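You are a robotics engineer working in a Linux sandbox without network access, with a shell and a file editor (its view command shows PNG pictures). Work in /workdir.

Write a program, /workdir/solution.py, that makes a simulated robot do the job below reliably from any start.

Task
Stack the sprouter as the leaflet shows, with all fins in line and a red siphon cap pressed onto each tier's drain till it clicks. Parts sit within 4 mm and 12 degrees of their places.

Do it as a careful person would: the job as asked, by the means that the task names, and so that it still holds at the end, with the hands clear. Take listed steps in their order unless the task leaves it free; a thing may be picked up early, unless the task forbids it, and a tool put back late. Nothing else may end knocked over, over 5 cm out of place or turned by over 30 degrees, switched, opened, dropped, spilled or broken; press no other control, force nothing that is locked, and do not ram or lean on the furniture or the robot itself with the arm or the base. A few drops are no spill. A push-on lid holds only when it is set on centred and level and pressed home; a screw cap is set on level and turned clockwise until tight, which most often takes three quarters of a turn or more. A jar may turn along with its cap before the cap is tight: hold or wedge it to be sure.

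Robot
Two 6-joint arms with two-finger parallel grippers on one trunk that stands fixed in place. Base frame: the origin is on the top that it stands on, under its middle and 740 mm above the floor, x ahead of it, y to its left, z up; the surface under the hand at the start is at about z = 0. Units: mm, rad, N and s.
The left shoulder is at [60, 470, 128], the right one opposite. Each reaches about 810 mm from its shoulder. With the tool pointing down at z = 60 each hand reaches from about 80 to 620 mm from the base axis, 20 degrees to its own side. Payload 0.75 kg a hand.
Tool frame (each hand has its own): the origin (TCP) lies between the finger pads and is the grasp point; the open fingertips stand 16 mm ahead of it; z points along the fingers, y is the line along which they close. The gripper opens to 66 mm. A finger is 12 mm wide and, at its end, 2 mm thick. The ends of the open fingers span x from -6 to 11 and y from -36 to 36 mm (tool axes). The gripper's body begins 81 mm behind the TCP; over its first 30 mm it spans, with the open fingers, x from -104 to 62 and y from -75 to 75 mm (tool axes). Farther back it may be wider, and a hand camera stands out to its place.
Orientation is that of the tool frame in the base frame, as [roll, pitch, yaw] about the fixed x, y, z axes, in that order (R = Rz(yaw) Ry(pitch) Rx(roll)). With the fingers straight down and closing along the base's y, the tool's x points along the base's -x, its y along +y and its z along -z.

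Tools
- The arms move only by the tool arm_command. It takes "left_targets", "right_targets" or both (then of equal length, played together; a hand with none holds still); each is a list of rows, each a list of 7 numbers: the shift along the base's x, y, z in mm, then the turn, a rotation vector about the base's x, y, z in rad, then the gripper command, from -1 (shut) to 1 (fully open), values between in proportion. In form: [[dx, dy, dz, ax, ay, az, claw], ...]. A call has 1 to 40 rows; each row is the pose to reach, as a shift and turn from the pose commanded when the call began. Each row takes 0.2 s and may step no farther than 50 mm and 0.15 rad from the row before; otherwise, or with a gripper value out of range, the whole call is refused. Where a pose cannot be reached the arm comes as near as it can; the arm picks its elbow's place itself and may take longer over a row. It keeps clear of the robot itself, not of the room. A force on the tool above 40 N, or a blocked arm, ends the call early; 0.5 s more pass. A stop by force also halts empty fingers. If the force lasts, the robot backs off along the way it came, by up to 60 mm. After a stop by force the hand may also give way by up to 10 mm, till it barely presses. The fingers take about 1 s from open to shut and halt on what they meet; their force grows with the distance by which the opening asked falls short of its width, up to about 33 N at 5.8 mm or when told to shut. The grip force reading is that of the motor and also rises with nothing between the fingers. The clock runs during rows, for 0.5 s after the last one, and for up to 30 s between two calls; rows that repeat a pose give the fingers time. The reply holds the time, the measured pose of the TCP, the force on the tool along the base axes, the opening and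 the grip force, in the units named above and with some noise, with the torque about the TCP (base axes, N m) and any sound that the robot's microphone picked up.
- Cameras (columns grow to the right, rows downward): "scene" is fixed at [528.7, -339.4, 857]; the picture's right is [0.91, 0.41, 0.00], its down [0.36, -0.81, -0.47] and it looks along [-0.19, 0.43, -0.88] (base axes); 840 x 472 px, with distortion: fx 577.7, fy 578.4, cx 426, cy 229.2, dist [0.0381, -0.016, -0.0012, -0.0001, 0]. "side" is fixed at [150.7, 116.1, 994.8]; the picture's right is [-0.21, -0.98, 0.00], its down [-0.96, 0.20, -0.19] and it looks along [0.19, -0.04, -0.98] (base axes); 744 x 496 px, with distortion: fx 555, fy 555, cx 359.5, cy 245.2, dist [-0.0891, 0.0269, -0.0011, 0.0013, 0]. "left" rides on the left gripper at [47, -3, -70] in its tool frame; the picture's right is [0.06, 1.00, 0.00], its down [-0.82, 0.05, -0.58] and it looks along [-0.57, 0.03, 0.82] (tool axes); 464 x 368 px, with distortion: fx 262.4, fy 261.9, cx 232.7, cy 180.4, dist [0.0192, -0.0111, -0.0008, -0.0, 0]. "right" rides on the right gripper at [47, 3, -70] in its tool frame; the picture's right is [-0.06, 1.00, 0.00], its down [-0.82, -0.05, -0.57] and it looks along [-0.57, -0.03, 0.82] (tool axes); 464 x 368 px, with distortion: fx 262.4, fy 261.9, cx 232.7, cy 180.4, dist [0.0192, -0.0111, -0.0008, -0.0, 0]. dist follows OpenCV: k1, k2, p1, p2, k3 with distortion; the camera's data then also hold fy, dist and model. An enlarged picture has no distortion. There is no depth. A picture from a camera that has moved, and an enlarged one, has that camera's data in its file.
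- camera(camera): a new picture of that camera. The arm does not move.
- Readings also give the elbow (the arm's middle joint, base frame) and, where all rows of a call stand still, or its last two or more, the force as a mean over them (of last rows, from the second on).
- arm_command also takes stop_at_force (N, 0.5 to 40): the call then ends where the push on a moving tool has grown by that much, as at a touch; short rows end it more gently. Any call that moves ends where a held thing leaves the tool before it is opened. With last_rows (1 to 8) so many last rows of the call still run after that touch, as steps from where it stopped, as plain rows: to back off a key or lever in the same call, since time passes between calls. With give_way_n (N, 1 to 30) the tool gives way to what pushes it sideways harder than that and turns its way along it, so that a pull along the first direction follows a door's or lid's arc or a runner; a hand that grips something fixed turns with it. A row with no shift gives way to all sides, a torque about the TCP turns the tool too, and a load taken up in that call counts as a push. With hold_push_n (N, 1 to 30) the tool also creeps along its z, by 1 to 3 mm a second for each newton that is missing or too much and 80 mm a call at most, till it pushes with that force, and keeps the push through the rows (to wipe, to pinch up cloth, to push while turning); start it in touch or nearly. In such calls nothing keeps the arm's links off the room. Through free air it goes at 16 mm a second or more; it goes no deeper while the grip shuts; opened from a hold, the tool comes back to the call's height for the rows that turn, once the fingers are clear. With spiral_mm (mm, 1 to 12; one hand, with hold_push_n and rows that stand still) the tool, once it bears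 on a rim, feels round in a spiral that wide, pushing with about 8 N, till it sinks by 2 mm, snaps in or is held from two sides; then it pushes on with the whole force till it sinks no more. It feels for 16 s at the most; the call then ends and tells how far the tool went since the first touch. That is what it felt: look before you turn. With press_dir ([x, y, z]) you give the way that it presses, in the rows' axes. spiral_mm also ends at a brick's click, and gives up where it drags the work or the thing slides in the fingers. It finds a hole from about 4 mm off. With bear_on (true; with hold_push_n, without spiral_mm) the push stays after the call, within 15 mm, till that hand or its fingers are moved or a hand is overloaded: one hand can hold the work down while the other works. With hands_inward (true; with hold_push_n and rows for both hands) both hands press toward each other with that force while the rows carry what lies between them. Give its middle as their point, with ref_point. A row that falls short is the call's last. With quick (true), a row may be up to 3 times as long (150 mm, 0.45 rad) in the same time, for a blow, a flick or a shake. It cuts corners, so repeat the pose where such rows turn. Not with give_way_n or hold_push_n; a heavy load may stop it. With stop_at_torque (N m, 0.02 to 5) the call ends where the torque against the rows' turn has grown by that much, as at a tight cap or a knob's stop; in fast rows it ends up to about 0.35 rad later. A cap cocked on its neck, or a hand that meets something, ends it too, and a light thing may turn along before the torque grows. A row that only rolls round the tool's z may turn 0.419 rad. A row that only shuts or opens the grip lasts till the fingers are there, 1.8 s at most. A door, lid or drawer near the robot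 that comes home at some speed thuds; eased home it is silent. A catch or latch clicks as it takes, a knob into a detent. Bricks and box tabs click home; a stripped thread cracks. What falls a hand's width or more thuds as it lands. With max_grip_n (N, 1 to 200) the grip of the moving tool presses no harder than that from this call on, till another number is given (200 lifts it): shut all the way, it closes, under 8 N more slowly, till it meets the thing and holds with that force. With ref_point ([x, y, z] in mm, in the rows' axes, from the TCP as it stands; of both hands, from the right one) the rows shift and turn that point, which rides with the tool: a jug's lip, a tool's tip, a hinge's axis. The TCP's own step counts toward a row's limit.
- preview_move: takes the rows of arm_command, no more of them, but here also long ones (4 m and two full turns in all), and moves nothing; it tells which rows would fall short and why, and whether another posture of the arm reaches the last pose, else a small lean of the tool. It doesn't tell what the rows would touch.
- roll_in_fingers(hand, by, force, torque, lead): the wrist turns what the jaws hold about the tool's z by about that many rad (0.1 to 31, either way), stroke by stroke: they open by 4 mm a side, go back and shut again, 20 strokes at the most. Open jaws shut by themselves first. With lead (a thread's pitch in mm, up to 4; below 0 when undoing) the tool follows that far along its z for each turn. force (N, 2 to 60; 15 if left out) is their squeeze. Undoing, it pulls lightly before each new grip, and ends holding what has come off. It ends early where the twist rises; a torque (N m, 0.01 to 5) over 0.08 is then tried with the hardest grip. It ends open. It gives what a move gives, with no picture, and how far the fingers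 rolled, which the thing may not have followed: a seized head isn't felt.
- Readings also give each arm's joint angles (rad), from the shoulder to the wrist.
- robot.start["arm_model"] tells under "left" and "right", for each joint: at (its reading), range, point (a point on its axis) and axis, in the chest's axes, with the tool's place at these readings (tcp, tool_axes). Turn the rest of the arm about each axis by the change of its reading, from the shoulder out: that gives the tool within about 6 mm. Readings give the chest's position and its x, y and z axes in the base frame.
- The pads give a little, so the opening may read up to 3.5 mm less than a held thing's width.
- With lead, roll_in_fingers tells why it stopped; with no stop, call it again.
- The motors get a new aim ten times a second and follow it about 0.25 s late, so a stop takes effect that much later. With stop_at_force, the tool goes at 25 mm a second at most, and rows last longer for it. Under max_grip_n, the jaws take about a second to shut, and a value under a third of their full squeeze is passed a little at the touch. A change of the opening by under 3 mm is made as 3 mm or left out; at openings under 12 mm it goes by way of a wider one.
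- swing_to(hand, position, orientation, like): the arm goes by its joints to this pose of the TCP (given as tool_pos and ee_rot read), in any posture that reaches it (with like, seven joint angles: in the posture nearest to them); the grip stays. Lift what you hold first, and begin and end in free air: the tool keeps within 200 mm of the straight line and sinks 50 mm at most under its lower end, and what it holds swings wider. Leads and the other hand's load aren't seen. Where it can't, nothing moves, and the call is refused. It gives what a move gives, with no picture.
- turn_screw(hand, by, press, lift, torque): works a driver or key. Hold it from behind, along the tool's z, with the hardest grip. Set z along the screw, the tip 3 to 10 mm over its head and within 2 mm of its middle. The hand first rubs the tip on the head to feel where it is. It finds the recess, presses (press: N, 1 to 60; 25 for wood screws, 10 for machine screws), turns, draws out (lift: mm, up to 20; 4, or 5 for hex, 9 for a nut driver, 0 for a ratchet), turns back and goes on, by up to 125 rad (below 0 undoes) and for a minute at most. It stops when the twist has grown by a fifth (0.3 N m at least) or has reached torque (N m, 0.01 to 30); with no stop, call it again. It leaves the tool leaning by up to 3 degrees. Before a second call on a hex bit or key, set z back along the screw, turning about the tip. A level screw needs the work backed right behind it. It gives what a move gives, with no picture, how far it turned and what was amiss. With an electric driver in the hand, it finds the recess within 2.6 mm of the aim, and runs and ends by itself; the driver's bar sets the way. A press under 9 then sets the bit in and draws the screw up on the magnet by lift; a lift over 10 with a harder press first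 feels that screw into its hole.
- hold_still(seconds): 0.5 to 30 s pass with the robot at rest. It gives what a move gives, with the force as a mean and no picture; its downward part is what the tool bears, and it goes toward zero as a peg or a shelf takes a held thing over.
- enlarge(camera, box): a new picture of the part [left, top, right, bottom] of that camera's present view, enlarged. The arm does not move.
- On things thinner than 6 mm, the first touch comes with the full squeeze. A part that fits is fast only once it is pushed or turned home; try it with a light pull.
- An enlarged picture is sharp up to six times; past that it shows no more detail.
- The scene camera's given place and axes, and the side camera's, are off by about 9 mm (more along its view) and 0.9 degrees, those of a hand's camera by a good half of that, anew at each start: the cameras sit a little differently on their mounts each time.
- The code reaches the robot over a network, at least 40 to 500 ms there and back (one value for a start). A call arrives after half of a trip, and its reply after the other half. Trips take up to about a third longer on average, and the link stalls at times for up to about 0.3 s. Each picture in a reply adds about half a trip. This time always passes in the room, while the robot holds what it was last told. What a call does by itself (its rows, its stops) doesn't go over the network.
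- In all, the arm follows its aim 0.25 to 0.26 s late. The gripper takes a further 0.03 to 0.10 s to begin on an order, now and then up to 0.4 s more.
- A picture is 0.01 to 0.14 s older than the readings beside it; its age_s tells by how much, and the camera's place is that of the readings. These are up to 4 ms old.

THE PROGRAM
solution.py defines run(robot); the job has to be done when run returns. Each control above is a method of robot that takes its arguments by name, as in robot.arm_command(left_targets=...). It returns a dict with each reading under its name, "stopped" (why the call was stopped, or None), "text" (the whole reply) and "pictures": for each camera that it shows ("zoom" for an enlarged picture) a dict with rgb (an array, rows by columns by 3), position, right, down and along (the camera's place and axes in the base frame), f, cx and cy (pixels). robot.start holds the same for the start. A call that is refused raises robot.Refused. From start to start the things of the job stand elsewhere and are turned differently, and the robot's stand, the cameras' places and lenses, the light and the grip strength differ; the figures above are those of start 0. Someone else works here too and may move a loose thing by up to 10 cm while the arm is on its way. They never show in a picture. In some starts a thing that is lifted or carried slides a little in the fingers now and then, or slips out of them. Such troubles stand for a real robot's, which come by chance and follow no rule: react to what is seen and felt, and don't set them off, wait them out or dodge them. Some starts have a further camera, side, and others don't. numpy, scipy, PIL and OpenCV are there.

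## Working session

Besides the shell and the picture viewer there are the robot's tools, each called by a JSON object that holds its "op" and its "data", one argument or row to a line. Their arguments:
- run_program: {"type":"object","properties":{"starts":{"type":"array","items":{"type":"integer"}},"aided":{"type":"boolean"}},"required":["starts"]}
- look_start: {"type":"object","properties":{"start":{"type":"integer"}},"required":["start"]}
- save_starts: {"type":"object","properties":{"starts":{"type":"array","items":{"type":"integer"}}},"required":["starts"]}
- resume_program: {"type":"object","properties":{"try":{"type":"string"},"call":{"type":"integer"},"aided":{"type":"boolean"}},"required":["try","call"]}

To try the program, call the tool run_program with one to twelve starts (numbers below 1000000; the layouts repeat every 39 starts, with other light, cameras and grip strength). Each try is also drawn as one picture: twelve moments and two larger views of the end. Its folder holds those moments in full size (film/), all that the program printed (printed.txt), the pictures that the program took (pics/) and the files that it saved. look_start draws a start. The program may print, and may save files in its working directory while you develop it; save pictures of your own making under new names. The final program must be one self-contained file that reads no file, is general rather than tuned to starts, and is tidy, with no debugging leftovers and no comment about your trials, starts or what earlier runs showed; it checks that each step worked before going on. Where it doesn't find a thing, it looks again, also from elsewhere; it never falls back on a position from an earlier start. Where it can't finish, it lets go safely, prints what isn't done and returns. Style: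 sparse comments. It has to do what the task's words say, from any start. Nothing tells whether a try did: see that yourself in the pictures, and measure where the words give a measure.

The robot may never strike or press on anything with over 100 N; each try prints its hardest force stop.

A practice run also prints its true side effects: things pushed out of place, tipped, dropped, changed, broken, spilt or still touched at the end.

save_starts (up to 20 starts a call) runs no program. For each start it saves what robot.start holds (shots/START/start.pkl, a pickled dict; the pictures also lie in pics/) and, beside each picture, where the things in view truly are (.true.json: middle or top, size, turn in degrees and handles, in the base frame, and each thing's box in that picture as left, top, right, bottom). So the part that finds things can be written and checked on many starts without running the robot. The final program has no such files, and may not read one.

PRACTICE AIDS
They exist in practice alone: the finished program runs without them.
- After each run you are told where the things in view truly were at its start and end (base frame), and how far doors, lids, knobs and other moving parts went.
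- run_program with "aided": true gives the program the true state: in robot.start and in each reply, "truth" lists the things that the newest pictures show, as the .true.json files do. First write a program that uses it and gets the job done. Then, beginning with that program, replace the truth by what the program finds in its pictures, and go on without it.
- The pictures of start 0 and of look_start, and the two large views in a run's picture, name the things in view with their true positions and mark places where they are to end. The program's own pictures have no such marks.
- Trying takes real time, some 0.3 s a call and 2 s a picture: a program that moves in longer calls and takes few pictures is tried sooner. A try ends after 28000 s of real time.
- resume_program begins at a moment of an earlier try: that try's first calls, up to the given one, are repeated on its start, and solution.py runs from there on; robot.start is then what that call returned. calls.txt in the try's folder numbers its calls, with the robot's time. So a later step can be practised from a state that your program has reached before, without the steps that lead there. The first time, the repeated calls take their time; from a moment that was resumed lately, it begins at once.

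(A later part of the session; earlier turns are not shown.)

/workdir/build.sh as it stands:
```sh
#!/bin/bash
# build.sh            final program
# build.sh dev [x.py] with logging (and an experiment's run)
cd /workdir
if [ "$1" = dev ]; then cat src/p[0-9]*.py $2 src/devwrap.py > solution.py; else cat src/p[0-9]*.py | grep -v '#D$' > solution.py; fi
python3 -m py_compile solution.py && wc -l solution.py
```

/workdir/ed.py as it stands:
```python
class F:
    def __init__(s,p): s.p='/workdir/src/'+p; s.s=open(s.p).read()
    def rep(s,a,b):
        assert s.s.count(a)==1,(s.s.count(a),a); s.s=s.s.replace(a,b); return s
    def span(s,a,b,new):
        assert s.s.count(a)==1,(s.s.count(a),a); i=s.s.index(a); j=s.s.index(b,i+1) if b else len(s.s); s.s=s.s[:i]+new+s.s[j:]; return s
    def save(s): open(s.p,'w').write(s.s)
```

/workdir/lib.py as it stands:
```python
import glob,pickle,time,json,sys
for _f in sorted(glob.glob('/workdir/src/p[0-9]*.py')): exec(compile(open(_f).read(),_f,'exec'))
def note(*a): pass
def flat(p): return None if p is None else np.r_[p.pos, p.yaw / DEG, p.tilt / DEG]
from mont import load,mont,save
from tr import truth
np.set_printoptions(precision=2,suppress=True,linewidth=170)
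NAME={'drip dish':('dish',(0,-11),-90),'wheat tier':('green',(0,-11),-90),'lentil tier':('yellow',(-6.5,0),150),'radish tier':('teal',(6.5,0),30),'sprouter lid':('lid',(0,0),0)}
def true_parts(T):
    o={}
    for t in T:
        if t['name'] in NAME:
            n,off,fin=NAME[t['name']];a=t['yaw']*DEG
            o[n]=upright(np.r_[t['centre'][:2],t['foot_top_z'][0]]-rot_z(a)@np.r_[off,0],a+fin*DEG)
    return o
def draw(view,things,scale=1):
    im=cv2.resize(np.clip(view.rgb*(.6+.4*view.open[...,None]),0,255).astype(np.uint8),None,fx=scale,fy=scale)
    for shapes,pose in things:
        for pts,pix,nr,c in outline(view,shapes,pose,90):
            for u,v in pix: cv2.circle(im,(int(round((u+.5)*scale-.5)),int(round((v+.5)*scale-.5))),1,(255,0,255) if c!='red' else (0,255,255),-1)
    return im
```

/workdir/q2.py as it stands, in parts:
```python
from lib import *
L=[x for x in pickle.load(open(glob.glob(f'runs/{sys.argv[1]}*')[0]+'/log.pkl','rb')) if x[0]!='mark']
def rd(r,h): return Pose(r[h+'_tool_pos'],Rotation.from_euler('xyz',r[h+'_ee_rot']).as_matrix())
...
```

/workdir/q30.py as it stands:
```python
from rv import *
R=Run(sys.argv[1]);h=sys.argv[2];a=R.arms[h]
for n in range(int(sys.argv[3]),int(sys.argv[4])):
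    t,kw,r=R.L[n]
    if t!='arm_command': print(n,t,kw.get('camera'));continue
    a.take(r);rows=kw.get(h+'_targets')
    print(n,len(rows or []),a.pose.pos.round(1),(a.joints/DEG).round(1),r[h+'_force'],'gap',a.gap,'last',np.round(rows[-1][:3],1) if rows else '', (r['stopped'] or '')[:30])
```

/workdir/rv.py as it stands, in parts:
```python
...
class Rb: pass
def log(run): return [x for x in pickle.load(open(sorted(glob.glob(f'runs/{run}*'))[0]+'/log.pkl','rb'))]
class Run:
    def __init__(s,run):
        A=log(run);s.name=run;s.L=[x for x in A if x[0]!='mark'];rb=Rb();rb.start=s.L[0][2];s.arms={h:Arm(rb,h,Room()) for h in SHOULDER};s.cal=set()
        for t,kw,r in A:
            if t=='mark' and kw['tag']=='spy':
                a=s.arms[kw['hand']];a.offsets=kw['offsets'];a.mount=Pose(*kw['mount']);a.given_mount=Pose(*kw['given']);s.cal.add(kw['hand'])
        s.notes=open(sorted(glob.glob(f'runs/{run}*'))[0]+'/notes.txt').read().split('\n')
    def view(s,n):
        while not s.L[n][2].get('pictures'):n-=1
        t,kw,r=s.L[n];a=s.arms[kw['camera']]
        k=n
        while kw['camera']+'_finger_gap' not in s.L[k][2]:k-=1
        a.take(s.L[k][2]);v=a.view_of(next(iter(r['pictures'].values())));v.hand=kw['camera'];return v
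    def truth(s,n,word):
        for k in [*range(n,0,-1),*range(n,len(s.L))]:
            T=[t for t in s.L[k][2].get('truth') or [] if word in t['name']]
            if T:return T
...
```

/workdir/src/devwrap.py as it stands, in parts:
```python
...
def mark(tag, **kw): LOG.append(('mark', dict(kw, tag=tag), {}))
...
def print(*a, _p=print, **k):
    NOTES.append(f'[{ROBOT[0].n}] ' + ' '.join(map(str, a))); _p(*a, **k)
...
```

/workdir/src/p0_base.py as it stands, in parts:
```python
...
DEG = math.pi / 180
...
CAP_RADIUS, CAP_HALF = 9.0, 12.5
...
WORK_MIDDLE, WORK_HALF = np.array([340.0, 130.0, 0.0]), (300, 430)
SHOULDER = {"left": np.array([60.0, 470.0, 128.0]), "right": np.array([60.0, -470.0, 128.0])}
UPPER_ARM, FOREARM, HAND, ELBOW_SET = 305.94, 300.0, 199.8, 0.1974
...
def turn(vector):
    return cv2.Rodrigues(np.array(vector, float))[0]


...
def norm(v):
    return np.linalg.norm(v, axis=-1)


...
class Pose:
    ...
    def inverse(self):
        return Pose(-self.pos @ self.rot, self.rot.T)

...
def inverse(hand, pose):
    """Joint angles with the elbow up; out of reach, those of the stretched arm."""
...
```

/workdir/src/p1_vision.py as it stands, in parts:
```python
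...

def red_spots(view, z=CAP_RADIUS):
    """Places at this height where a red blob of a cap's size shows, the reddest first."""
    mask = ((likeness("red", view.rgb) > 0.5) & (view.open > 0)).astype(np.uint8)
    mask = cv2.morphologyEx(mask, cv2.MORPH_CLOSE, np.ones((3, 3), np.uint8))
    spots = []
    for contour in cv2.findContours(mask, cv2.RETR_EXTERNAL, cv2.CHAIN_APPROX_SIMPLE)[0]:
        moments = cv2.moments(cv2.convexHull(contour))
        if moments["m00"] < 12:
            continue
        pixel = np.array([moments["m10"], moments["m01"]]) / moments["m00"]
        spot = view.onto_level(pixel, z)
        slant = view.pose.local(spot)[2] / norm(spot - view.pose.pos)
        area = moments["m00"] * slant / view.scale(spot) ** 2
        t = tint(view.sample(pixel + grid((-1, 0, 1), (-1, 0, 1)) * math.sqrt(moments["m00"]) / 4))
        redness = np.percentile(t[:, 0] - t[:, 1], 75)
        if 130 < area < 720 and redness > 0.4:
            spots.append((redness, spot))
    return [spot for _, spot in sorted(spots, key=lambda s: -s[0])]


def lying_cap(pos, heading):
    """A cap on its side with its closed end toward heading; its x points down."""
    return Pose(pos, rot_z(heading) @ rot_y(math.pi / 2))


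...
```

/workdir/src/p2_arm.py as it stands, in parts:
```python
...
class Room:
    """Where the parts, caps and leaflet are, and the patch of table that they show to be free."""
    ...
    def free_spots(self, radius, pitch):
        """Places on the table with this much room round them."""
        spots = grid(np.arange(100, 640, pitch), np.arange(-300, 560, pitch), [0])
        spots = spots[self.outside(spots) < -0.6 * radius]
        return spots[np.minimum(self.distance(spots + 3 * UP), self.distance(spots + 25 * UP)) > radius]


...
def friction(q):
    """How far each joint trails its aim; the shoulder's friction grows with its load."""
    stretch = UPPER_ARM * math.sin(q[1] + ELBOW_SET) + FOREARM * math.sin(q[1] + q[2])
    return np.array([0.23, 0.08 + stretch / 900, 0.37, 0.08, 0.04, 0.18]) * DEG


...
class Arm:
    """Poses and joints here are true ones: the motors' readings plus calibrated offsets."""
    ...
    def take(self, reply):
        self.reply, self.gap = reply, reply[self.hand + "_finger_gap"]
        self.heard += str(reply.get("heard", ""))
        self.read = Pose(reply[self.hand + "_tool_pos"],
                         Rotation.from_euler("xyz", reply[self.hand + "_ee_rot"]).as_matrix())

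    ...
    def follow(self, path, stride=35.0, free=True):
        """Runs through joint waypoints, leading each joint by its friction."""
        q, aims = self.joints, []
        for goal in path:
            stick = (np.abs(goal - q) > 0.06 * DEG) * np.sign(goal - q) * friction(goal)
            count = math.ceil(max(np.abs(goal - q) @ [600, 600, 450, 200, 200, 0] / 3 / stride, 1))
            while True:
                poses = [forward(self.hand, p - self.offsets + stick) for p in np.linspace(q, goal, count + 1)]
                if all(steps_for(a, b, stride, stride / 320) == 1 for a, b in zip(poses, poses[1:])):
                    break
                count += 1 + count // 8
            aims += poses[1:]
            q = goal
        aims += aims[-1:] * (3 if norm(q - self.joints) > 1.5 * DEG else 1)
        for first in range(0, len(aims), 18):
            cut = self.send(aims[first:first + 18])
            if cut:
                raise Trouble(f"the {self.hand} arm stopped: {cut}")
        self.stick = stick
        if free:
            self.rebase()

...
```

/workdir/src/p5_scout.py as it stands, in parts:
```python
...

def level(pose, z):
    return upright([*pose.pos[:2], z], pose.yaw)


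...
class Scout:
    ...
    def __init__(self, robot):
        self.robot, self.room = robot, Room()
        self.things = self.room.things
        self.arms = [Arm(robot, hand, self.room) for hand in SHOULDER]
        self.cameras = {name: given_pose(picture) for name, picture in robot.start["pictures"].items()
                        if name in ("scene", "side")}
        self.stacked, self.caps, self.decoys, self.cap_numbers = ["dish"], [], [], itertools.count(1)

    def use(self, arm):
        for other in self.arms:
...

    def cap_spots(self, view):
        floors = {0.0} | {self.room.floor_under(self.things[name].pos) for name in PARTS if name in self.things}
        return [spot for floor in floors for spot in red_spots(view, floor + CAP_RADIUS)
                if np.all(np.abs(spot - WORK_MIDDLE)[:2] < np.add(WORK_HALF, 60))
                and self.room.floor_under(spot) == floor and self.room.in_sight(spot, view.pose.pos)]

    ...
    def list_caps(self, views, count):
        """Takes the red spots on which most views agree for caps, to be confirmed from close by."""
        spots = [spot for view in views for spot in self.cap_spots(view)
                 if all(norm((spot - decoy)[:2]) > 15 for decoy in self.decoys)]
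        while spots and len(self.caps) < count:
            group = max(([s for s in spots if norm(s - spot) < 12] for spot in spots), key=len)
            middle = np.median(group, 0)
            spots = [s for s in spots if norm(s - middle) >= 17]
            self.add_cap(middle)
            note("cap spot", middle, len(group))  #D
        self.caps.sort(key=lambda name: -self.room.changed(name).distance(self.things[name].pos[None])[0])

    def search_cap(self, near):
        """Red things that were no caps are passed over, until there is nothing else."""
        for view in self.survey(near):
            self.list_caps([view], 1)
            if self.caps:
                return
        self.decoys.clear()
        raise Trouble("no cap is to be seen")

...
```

```bash
cd /workdir; python3 sm.py 024 | cut -c1-170; tail -5 runs/024_start110/calls.txt | cut -c1-200; grep -c snap runs/024_start110/calls.txt
```

```text
024_start76 g(1.0,z0,0°) y(0.9,z0,-1°) t(0.9,z0,-1°) l(1.3,z0,-1°) F25@261 snap 22,18,26 picks 12
      [110] no spot cap 3 None
      [113] no spot cap 3 None
      [115] no spot cap 3 None
      [120] Trying again: a cap was not where it had been.
024_start100 g(1.4,z0,0°) y(1.0,z0,-1°) t(0.9,z0,-3°) l(1.6,z0,-0°) F28@782 snap 14,18,30 picks 17
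      [459] lowered cap 2 9.27 [ 1.1 -2.5  6.4 -0.7 -0.2  0.1]
      [459] Trying again: the cap missed the drain.
024_start101 g(1.6,z0,-1°) y(0.2,z0,-1°) t(0.4,z0,-1°) l(1.7,z0,-1°) F29@433 snap 30,30,14 picks 13
024_start102 g(1.2,z0,1°) y(1.7,z0,1°) t(2.0,z0,1°) l(2.1,z0,-0°) F25@435 snap 18,26,30 picks 15
      [602] Trying again: the cap 1 is not in the fingers.
      [610] spot moved cap 1 [501.5 208.1   9. ]
024_start103 g(1.0,z0,-1°) y(1.0,z0,-1°) t(1.0,z0,1°) l(2.1,z0,1°) F30@728 snap 30,22,30 picks 15
      [66] moved green [ 334.2 -118.1    0.  -169.5    0. ]
      [67] Trying again: the green has moved.
024_start104 g(0.6,z0,3°) y(0.9,z0,2°) t(2.4,z0,3°) l(2.7,z0,2°) F26@730 snap 18,22,30 picks 14
      [67] Trying again: the green has moved.
      [73] moved green [ 221.2 -116.1   -0.   103.5    0. ]
      [596] Trying again: something is in the way of the right hand.
024_start105 g(1.4,z0,0°) y(1.5,z0,-1°) t(1.3,z0,-1°) l(2.4,z0,-1°) F23@248 snap 26,14,18 picks 14
      [113] no spot cap 3 None
      [116] no spot cap 3 None
      [118] no spot cap 3 None
      [123] Trying again: a cap was not where it had been.
024_start106 g(1.4,z0,0°) y(0.9,z0,-1°) t(0.4,z0,0°) l(1.0,z0,-1°) F27@459 snap 18,26,18 picks 13
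024_start107 g(1.0,z0,-1°) y(0.6,z0,0°) t(1.2,z0,-1°) l(0.8,z0,0°) F29@625 snap 30,34,30 picks 13
024_start108 g(1.0,z0,1°) y(1.3,z0,1°) t(1.1,z0,2°) l(0.8,z0,1°) F29@611 snap 14,26,34 picks 13
024_start109 g(1.0,z0,0°) y(1.8,z0,1°) t(1.3,z0,-0°) l(1.2,z0,0°) F26@607 snap 22,14,26 picks 13
024_start110 g(1.4,z0,0°) y(0.4,z0,-0°) t(0.6,z0,0°) l(0.7,z0,-1°) F30@462 snap 30,34,18 picks 15
812 1188.7 s camera
813 1190.0 s arm_command
814 1192.4 s arm_command
815 1196.8 s arm_command
816 1197.8 s arm_command
0
```

```bash
cd /workdir; cat > ctx.py <<'E'
# ctx.py run n1 n2 : notes between two call numbers, with the truth of caps
import sys,glob
run=sorted(glob.glob(f'runs/{sys.argv[1]}*'))[0]
for l in open(run+'/notes.txt'):
    if l.startswith('[') and int(sys.argv[2])<=int(l[1:l.index(']')])<=int(sys.argv[3]) and 'press' not in l: print(l.rstrip()[:150])
E
python3 ctx.py 024_start76 108 128; python3 - <<'E'
from rv import *
R=Run('024_start76')
for n in (107,110,113,115,120): print(n,[t['centre'] for t in R.truth(n,'siphon')])
R=Run('024_start105')
for n in (107,113,116,118,123): print(n,[t['centre'] for t in R.truth(n,'siphon')])
R=Run('024_start102')
for n in (590,596,598,600,606,610): print(n,[t['centre'] for t in R.truth(n,'siphon')])
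E
python3 ctx.py 024_start105 110 130; python3 ctx.py 024_start100 425 470;  python3 ctx.py 024_start102 585 612; python3 ctx.py 024_start104 575 600
```

```text
[110] no spot cap 3 None
[113] no spot cap 3 None
[115] no spot cap 3 None
[120] inspect cap 3 [ 251.5 -243.2    9. ] [-0.9  0.5 -0. ] 0.17
[120] Trying again: a cap was not where it had been.
[128] inspect cap 2 [ 447.7 -156.6    9. ] [ 1.   0.2 -0. ] 0.68
[128] plan cap 2 right 0.58 [ 444.5 -157.4   20.7   13.8  180. ] [ 300. -100.    9.    0.   90.]
107 [[358.0, -121.0, 9.0], [447.0, -149.0, 9.0], [359.0, 335.0, 9.0]]
110 [[358.0, -121.0, 9.0], [447.0, -149.0, 9.0], [359.0, 335.0, 9.0]]
113 [[358.0, -121.0, 9.0], [447.0, -149.0, 9.0], [359.0, 335.0, 9.0]]
115 [[358.0, -121.0, 9.0], [447.0, -149.0, 9.0], [359.0, 335.0, 9.0]]
120 [[358.0, -121.0, 9.0], [447.0, -149.0, 9.0], [359.0, 335.0, 9.0]]
107 [[492.0, -116.0, 9.0], [587.0, -146.0, 9.0], [479.0, 368.0, 9.0]]
113 [[492.0, -116.0, 9.0], [587.0, -146.0, 9.0], [479.0, 368.0, 9.0]]
116 [[492.0, -116.0, 9.0], [587.0, -146.0, 9.0], [479.0, 368.0, 9.0]]
118 [[492.0, -116.0, 9.0], [587.0, -146.0, 9.0], [479.0, 368.0, 9.0]]
123 [[492.0, -116.0, 9.0], [587.0, -146.0, 9.0], [479.0, 368.0, 9.0]]
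590 [[453.0, 271.0, 13.0]]
596 [[453.0, 271.0, 13.0]]
598 [[453.0, 271.0, 13.0]]
600 [[501.0, 205.0, 13.0]]
606 [[501.0, 205.0, 13.0]]
610 [[501.0, 205.0, 13.0]]
[113] no spot cap 3 None
[116] no spot cap 3 None
[118] no spot cap 3 None
[123] inspect cap 3 [ 250.8 -239.6    9. ] [ 0.9 -0.5  0. ] 0.19
[123] Trying again: a cap was not where it had been.
[430] gripped cap 2 16.5 [ 1.5 -1.   0.2 -0.3 -0.3  0.1]
[434]    spy cap 2 [448.7 149.7  84.7] true [448.0, 152.0, 84.0] 73.0 tilt 0 [72.0, 97.0] gap 16.5
[441]    spy cap 2 [285.2 161.4 133.1] true [285.0, 165.0, 131.0] 49.0 tilt 1 [119.0, 144.0] gap 16.5
[444] bore [-0.  -1.1  0. ]
[459] lowered cap 2 9.27 [ 1.1 -2.5  6.4 -0.7 -0.2  0.1]
[459] Trying again: the cap missed the drain.
[464]    spy cap 2 [285.6 159.6 161.6] true [284.0, 165.0, 161.0] 49.0 tilt 19 [146.0, 176.0] gap 16.7
[470]    spy cap 2 [449.9 150.3  38. ] true [448.0, 153.0, 37.0] 74.0 tilt 19 [21.0, 52.0] gap 16.7
[585]       end 1.02
[585] inspect cap 1 [450.8 275.3  12.5] [-0.  0.  1.] 1.0
[588] inspect teal [ 287.2  107.8  102.9 -144.     0.3] 0.9 0.49
[589] plan cap 1 left 0.71 [448.9 278.   26.2 -54.4 180. ] [290.3  77.2 123.   96.    0. ]
[598] confirm cap 1 [-0.7 -0.  -0. ] 0.97
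[601] gripped cap 1 0.0 [ 0.1 -0.6 -0.3 -0.2  0.  -0.3]
[602] Trying again: the cap 1 is not in the fingers.
[610] spot moved cap 1 [501.5 208.1   9. ]
[584] confirm cap 1 [ 0.5 -0.2 -0. ] 0.69
[589] gripped cap 1 16.6 [ 0.2 -0.3  0.6 -0.  -0.1 -0.2]
[593]    spy cap 1 [515.4 -89.1  78.9] true [516.0, -88.0, 80.0] -8.0 tilt 90 [70.0, 89.0] gap 16.6
[596] Trying again: something is in the way of the right hand.
```

```bash
cd /workdir; python3 ctx.py 024_start104 570 584 | tail -3;  python3 q30.py 024_start104 right 589 606; python3 ctx.py 024_start104 597 612; python3 q30.py 024_start100 left 441 461
```

```text
[574] inspect cap 1 [514.8 -89.8   9. ] [-0.8  0.5  0. ] 0.91
[574] plan cap 1 right 3.15 [509.4 -86.3  20.1 147.3 135. ] [400.  100.   12.5  90.    0. ]
[584] confirm cap 1 [ 0.5 -0.2 -0. ] 0.69
589 3 [510.1 -86.8  20.8] [ 54.2  55.4  51.5 -46.7  76.5 100.6] [-6.9, -9.6, -0.2] gap 16.6 last [ 0.2 -0.   5.4] 
590 6 [510.3 -85.6  90.6] [ 54.3  51.7  44.9 -45.3  84.1  93.1] [0.3, -0.1, -5.0] gap 16.6 last [ 0.9  1.4 84.6] 
591 camera right
592 enlarge right
593 camera scene
594 18 [403.5  89.9 150.8] [ 55.2  42.8  45.7  12.6  58.7 127.5] [11.8, 17.9, 2.0] gap 16.6 last [-109.4  171.5   58.7] 
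595 7 [403.4  89.1 141.7] [ 51.2  42.7  50.5  30.1  55.9 133.6] [11.4, 13.3, 1.2] gap 16.6 last [  1.2   0.2 -11.1] 
596 7 [395.6  86.6  60.6] [ 51.   43.5  67.   44.6  39.5 113.4] [-2.4, -0.4, 2.6] gap 16.6 last [ -3.6  -2.4 -98. ] 
597 2 [395.6  86.5  60.3] [ 51.   43.5  67.1  44.7  39.4 113.4] [-1.9, -0.4, 2.6] gap 16.6 last [0. 0. 0.] 
598 8 [398.5  89.7 161.2] [ 51.   39.3  54.7  34.1  52.4 128.1] [0.1, -0.1, -5.6] gap 16.6 last [ -1.1   3.3 124.8] 
599 camera right
600 enlarge right
601 camera scene
602 18 [496.9 -71.5  89.6] [ 53.3  49.7  44.5 -34.5  82.6  93. ] [-8.9, -13.3, -1.5] gap 16.3 last [  97.5 -159.6  -95.2] 
603 5 [507.4 -86.4 102.2] [ 53.8  50.9  42.9 -42.4  86.   89. ] [-10.1, -15.3, -1.9] gap 16.3 last [ 11.5 -15.8  11.1] 
604 6 [509.5 -88.5  45.7] [ 54.3  53.   51.5 -46.5  78.2  98.6] [2.3, 0.6, 4.0] gap 16.3 last [  0.9  -3.1 -60.4] 
605 2 [510.8 -87.1  44.3] [ 54.2  53.5  50.8 -46.6  78.2  98.6] [-10.1, -15.1, 0.7] gap 16.3 last [3.3 2.2 3.5] 
[601]    spy cap 1 [398.7 101.5 155.2] true [399.0, 102.0, 156.0] -90.0 tilt 2 [143.0, 168.0] gap 16.6
[610]    spy cap 1 [514.7 -90.2  32.8] true [514.0, -89.0, 33.0] 146.0 tilt 95 [22.0, 43.0] gap 16.3
441 camera scene
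442 4 [290.7 152.5 147.7] [-53.8   7.6  95.9  -0.5  76.    3.1] [-6.1, 7.0, -3.5] gap 16.5 last [ 5.1 -9.  -2.6] 
443 camera left
444 enlarge left
445 4 [289.4 156.6 147.3] [-54.    7.   96.8   0.4  76.    3.2] [6.6, -7.4, 1.0] gap 16.5 last [-6.6  5.8  3. ] 
446 5 [286.9 157.3 119.9] [-54.    7.9 101.   -0.1  70.5   3.3] [1.4, -0.3, 3.7] gap 16.5 last [ -2.    0.7 -36.6] 
447 2 [286.6 156.5 118.3] [-54.    8.1 101.1  -0.3  70.3   3.3] [-2.2, 5.4, 0.6] gap 16.5 last [ 2.5 -3.8  1.6] 
448 2 [287.6 156.5 117. ] [-54.    8.3 101.   -0.1  70.3   2.7] [-2.9, 5.2, -0.5] gap 16.5 last [ 1.   0.7 -0.3] 
449 2 [285.8 156.  116.7] [-54.    8.4 101.   -0.6  70.4   3.6] [1.3, -1.7, -2.9] gap 16.5 last [-1.7  1.4  5.9] 
450 2 [288.7 156.  119.7] [-54.    8.4 100.4   0.1  70.9   3.3] [-1.3, 2.9, -3.8] gap 16.5 last [ 3.1 -0.8  3.3] 
451 2 [286.  157.4 116.9] [-54.    8.1 101.4  -0.3  70.1   3.2] [5.3, -8.0, 0.3] gap 16.5 last [-3.9  3.6 -5.6] 
452 2 [286.6 157.9 117.2] [-54.    8.3 101.1   0.   70.7   3. ] [-4.2, 7.2, -2.2] gap 16.5 last [ 3.6 -3.2 -2.1] 
453 2 [288.2 155.9 115.8] [-54.    8.4 101.1  -0.1  69.8   3.1] [0.6, -1.3, 3.4] gap 16.5 last [-0.7  2.5 -7.3] 
454 2 [288.3 156.3 114.4] [-53.9   8.4 101.4  -0.1  69.4   3.1] [1.3, -2.5, 9.1] gap 16.5 last [-1.4 -0.9 -3.5] 
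455 2 [289.3 154.3 113.6] [-53.9   8.4 101.6  -0.2  68.6   3.2] [1.5, -3.6, 13.0] gap 16.7 last [-0.1  0.  -3.5] 
456 2 [289.4 154.2 113.5] [-53.9   8.3 101.7  -0.2  68.3   3.1] [0.3, 0.0, 12.9] gap 16.5 last [-1.8  2.9 -3.4] 
457 2 [289.6 154.  113.2] [-53.9   8.4 101.7  -0.2  68.3   3.2] [2.1, -1.9, 16.9] gap 16.7 last [-0.1 -0.  -3.5] 
458 2 [291.1 152.1 111.2] [-53.9   8.6 101.8  -0.2  67.3   3.1] [2.7, -4.0, 18.8] gap 16.7 last [-1.2 -1.2 -3.5] 
459 2 [288.3 154.2 108.3] [-53.9   8.9 102.   -0.5  68.    3.2] [0.6, -1.2, 2.4] gap 16.7 last [ 3.2 -1.8 10.4] 
460 2 [287.9 154.9 107.5] [-53.9   8.8 102.2  -0.4  67.9   3.2] [0.3, -1.8, 3.3] gap 16.7 last [0. 0. 0.] 
```

```bash
cd /workdir; cat > q33.py <<'E'
# friction half band per joint from the calibration moves and all long moves: fit lag = a*sign + gravity terms
from rv import *
for run in sorted(glob.glob('runs/024*')):
    L=[x for x in log(run[5:]) if x[0]!='mark'];rb=Rb();rb.start=L[0][2];s=run[5:]
    for h in SHOULDER:
        a=Arm(rb,h,Room());cmd=a.read;rows=[];prev=inverse(h,a.read)
        for t,kw,r in L[1:]:
            if t!='arm_command' or h+'_targets' not in kw: continue
            T=kw[h+'_targets'];P=[Pose(cmd.pos+x[:3],turn(x[3:6])@cmd.rot) for x in T];Q=np.array([inverse(h,p) for p in [cmd]+P])
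            a.take(r);cmd=a.read if r['stopped'] else P[-1];q=inverse(h,a.read)
            k=len(Q)-1
            while k>1 and np.allclose(Q[k],Q[k-1]):k-=1
            d=Q[k]-Q[max(k-3,0)]
            if not r['stopped'] and len(T)>4: rows.append((Q[-1]-q,d,q))
        E,D,Qs=(np.array(x) for x in zip(*rows));out=[];sd=[]
        for j in range(6):
            m=np.abs(D[:,j])>1.0*DEG;q=Qs[m];st=UPPER_ARM*np.sin(q[:,1]+ELBOW_SET)+FOREARM*np.sin(q[:,1]+q[:,2])
            f=np.array([friction(x)[j] for x in q])
            A=np.c_[np.sign(D[m,j])*f,np.ones(m.sum()),st/500,np.sin(q[:,1]+q[:,2]),np.sin(q[:,1]+q[:,2]+q[:,4])]
            x=np.linalg.lstsq(A,E[m,j],rcond=None)[0];out.append(x[0]);sd.append(np.std(E[m,j]-A@x)/DEG)
        s+=f'  {h[0]} {np.round(out,1)} sd{np.round(sd[:3],2)}'
    print(s)
E
python3 q33.py; cat > q34.py <<'E'
from rv import *
import lib
src=open('src/p1_vision.py').read();i=src.index('def red_spots');j=src.index('def lying_cap')
exec(src[i:j].replace('return [spot for _, spot in sorted(spots, key=lambda s: -s[0])]','return spots').replace('red_spots','rs'))
C=[];D=[]
for run in sorted(glob.glob('runs/024*'))+sorted(glob.glob('runs/023*')):
    R=Run(run[5:]);caps=[np.array(t['centre']) for t in R.L[0][2]['truth'] if 'siphon' in t['name']];c=[];d=[]
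    for n in range(3,52):
        t,kw,r=R.L[n]
        if t=='camera' and kw['camera'] in R.cal:
            for red,s in rs(R.view(n)):
                if np.all(np.abs(s - WORK_MIDDLE)[:2] < np.add(WORK_HALF, 60)): (c if min(norm(s-x) for x in caps)<22 else d).append(red)
    print(run[5:],'cap',len(c),np.percentile(c,[10,50,90]).round(2),'decoy',len(d),np.percentile(d,[10,50,90]).round(2) if d else '')
E
python3 q34.py
```

```text
024_start100  l [ 0.9  1.3  0.5  2.6 -1.9  2. ] sd[0.47 0.82 1.29]  r [0.9 0.8 0.4 5.8 0.6 1.1] sd[0.42 0.8  1.31]
024_start101  l [0.7 1.  1.  2.5 0.9 2.3] sd[0.38 0.49 0.76]  r [  2.    0.6   0.   -2.2 -17.8   0.6] sd[0.36 0.61 1.28]
024_start102  l [ 0.8  1.3  0.5  3.1 -2.2  1.8] sd[0.41 0.67 1.05]  r [ 0.9  0.8 -0.   5.   3.5  1.7] sd[0.43 0.66 1.14]
024_start103  l [0.4 1.2 0.8 1.6 2.9 1.4] sd[0.39 0.62 1.07]  r [1.2 1.  0.4 3.6 8.3 1.8] sd[0.34 0.78 1.24]
024_start104  l [1.  1.2 0.6 2.7 0.8 2.6] sd[0.44 0.66 1.09]  r [ 0.6  0.7 -0.5  3.6  1.8  1.9] sd[0.42 0.94 1.81]
024_start105  l [ 1.1  1.1  0.7  3.1 -0.3  2.4] sd[0.37 0.6  0.8 ]  r [ 0.8  1.1  0.7  2.4 -0.4  1.7] sd[0.36 0.44 0.87]
024_start106  l [ 0.6  1.1  0.   2.9 -2.1  1.6] sd[0.44 0.66 0.95]  r [ 1.1  0.9 -0.1  1.6  4.1  1.2] sd[0.43 0.84 1.43]
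024_start107  l [ 0.7  1.1  0.5  4.6 -3.1  2.1] sd[0.44 0.58 0.88]  r [ 1.1  1.1  0.7  3.9 -4.7  2.1] sd[0.27 0.56 1.04]
024_start108  l [1.  1.4 1.2 2.  1.3 2.2] sd[0.31 0.6  0.95]  r [ 1.1  1.2 -0.6  5.6 -6.4  1. ] sd[0.51 0.83 1.62]
024_start109  l [ 0.5  1.2  0.6  5.1 -0.7  2.1] sd[0.41 0.76 1.18]  r [ 1.1  0.8  0.1  2.5 -0.4  1.1] sd[0.34 0.62 0.98]
024_start110  l [0.4 1.3 1.  1.4 1.2 2. ] sd[0.41 0.58 0.88]  r [0.8 1.2 0.4 5.2 3.8 1.3] sd[0.51 0.74 1.17]
024_start76  l [0.3 1.1 0.5 3.2 1.4 1.5] sd[0.41 0.49 0.73]  r [ 1.6  1.3  1.9  3.3 10.2  1.5] sd[0.32 0.72 1.17]
024_start100 cap 19 [0.67 0.8  0.87] decoy 4 [0.45 0.48 0.49]
024_start101 cap 13 [0.65 0.8  0.84] decoy 0 
024_start102 cap 23 [0.7  0.85 0.9 ] decoy 0 
024_start103 cap 13 [0.73 0.82 0.84] decoy 0 
024_start104 cap 15 [0.7  0.8  0.84] decoy 1 [0.43 0.43 0.43]
024_start105 cap 7 [0.7  0.72 0.85] decoy 4 [0.46 0.48 0.49]
024_start106 cap 18 [0.67 0.82 0.88] decoy 3 [0.43 0.44 0.44]
024_start107 cap 15 [0.72 0.79 0.88] decoy 5 [0.44 0.48 0.67]
024_start108 cap 21 [0.63 0.81 0.86] decoy 0 
024_start109 cap 17 [0.63 0.8  0.9 ] decoy 2 [0.42 0.42 0.43]
024_start110 cap 14 [0.67 0.77 0.88] decoy 1 [0.47 0.47 0.47]
024_start76 cap 21 [0.71 0.78 0.84] decoy 6 [0.43 0.45 0.48]
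023_start72 cap 7 [0.66 0.79 0.88] decoy 4 [0.44 0.45 0.48]
023_start73 cap 14 [0.7  0.8  0.84] decoy 1 [0.45 0.45 0.45]
023_start74 cap 11 [0.78 0.82 0.89] decoy 0 
023_start75 cap 18 [0.67 0.8  0.85] decoy 0 
023_start76 cap 21 [0.69 0.79 0.85] decoy 5 [0.44 0.44 0.46]
023_start77 cap 14 [0.69 0.84 0.94] decoy 0 
023_start80 cap 21 [0.69 0.81 0.9 ] decoy 0 
023_start81 cap 18 [0.71 0.82 0.85] decoy 2 [0.43 0.43 0.43]
023_start82 cap 20 [0.78 0.86 0.92] decoy 4 [0.42 0.48 0.5 ]
023_start88 cap 10 [0.6  0.74 0.81] decoy 0 
```

```bash
cd /workdir; python3 - <<'E'
from ed import F
F('p1_vision.py').rep('def red_spots(view, z=CAP_RADIUS):','def red_spots(view, z, least):').rep('''    """Places at this height where a red blob of a cap's size shows, the reddest first."""''','''    """Places at this height where a blob of a cap's size and at least this red shows, the reddest first."""''').rep('redness > 0.4:','redness > least:').save()
F('p5_scout.py').rep('def cap_spots(self, view):','def cap_spots(self, view, redness=FAINT_RED):').rep('red_spots(view, floor + CAP_RADIUS)','red_spots(view, floor + CAP_RADIUS, redness)').rep('''for spot in self.cap_spots(view)
                 if all(''','''for spot in self.cap_spots(view, self.redness)
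                 if all(''').rep('''itertools.count(1)
''','''itertools.count(1)
        self.redness = CLEAR_RED
''').rep('''        """Red things that were no caps are passed over, until there is nothing else."""''','''        """Faint spots and those that were no caps are passed over, until there is nothing else."""''').rep('''        self.decoys.clear()
''','''        self.decoys, self.redness = [], FAINT_RED
''').rep('''def level(pose, z):''','''CLEAR_RED, FAINT_RED = 0.55, 0.4


def level(pose, z):''').save()
F('p2_arm.py').rep('''        self.stick = stick
''','''        mark("follow", hand=self.hand, goal=q, got=self.joints, stick=stick, old=self.stick, start=start, prev=prev, free=free)  #D
        self.stick = stick
''').rep('''        q, aims = self.joints, []
''','''        q, aims = self.joints, []
        start, prev = q, [q, *path][-2]  #D
''').save()
E
./build.sh dev
```

```text
1908 solution.py
```

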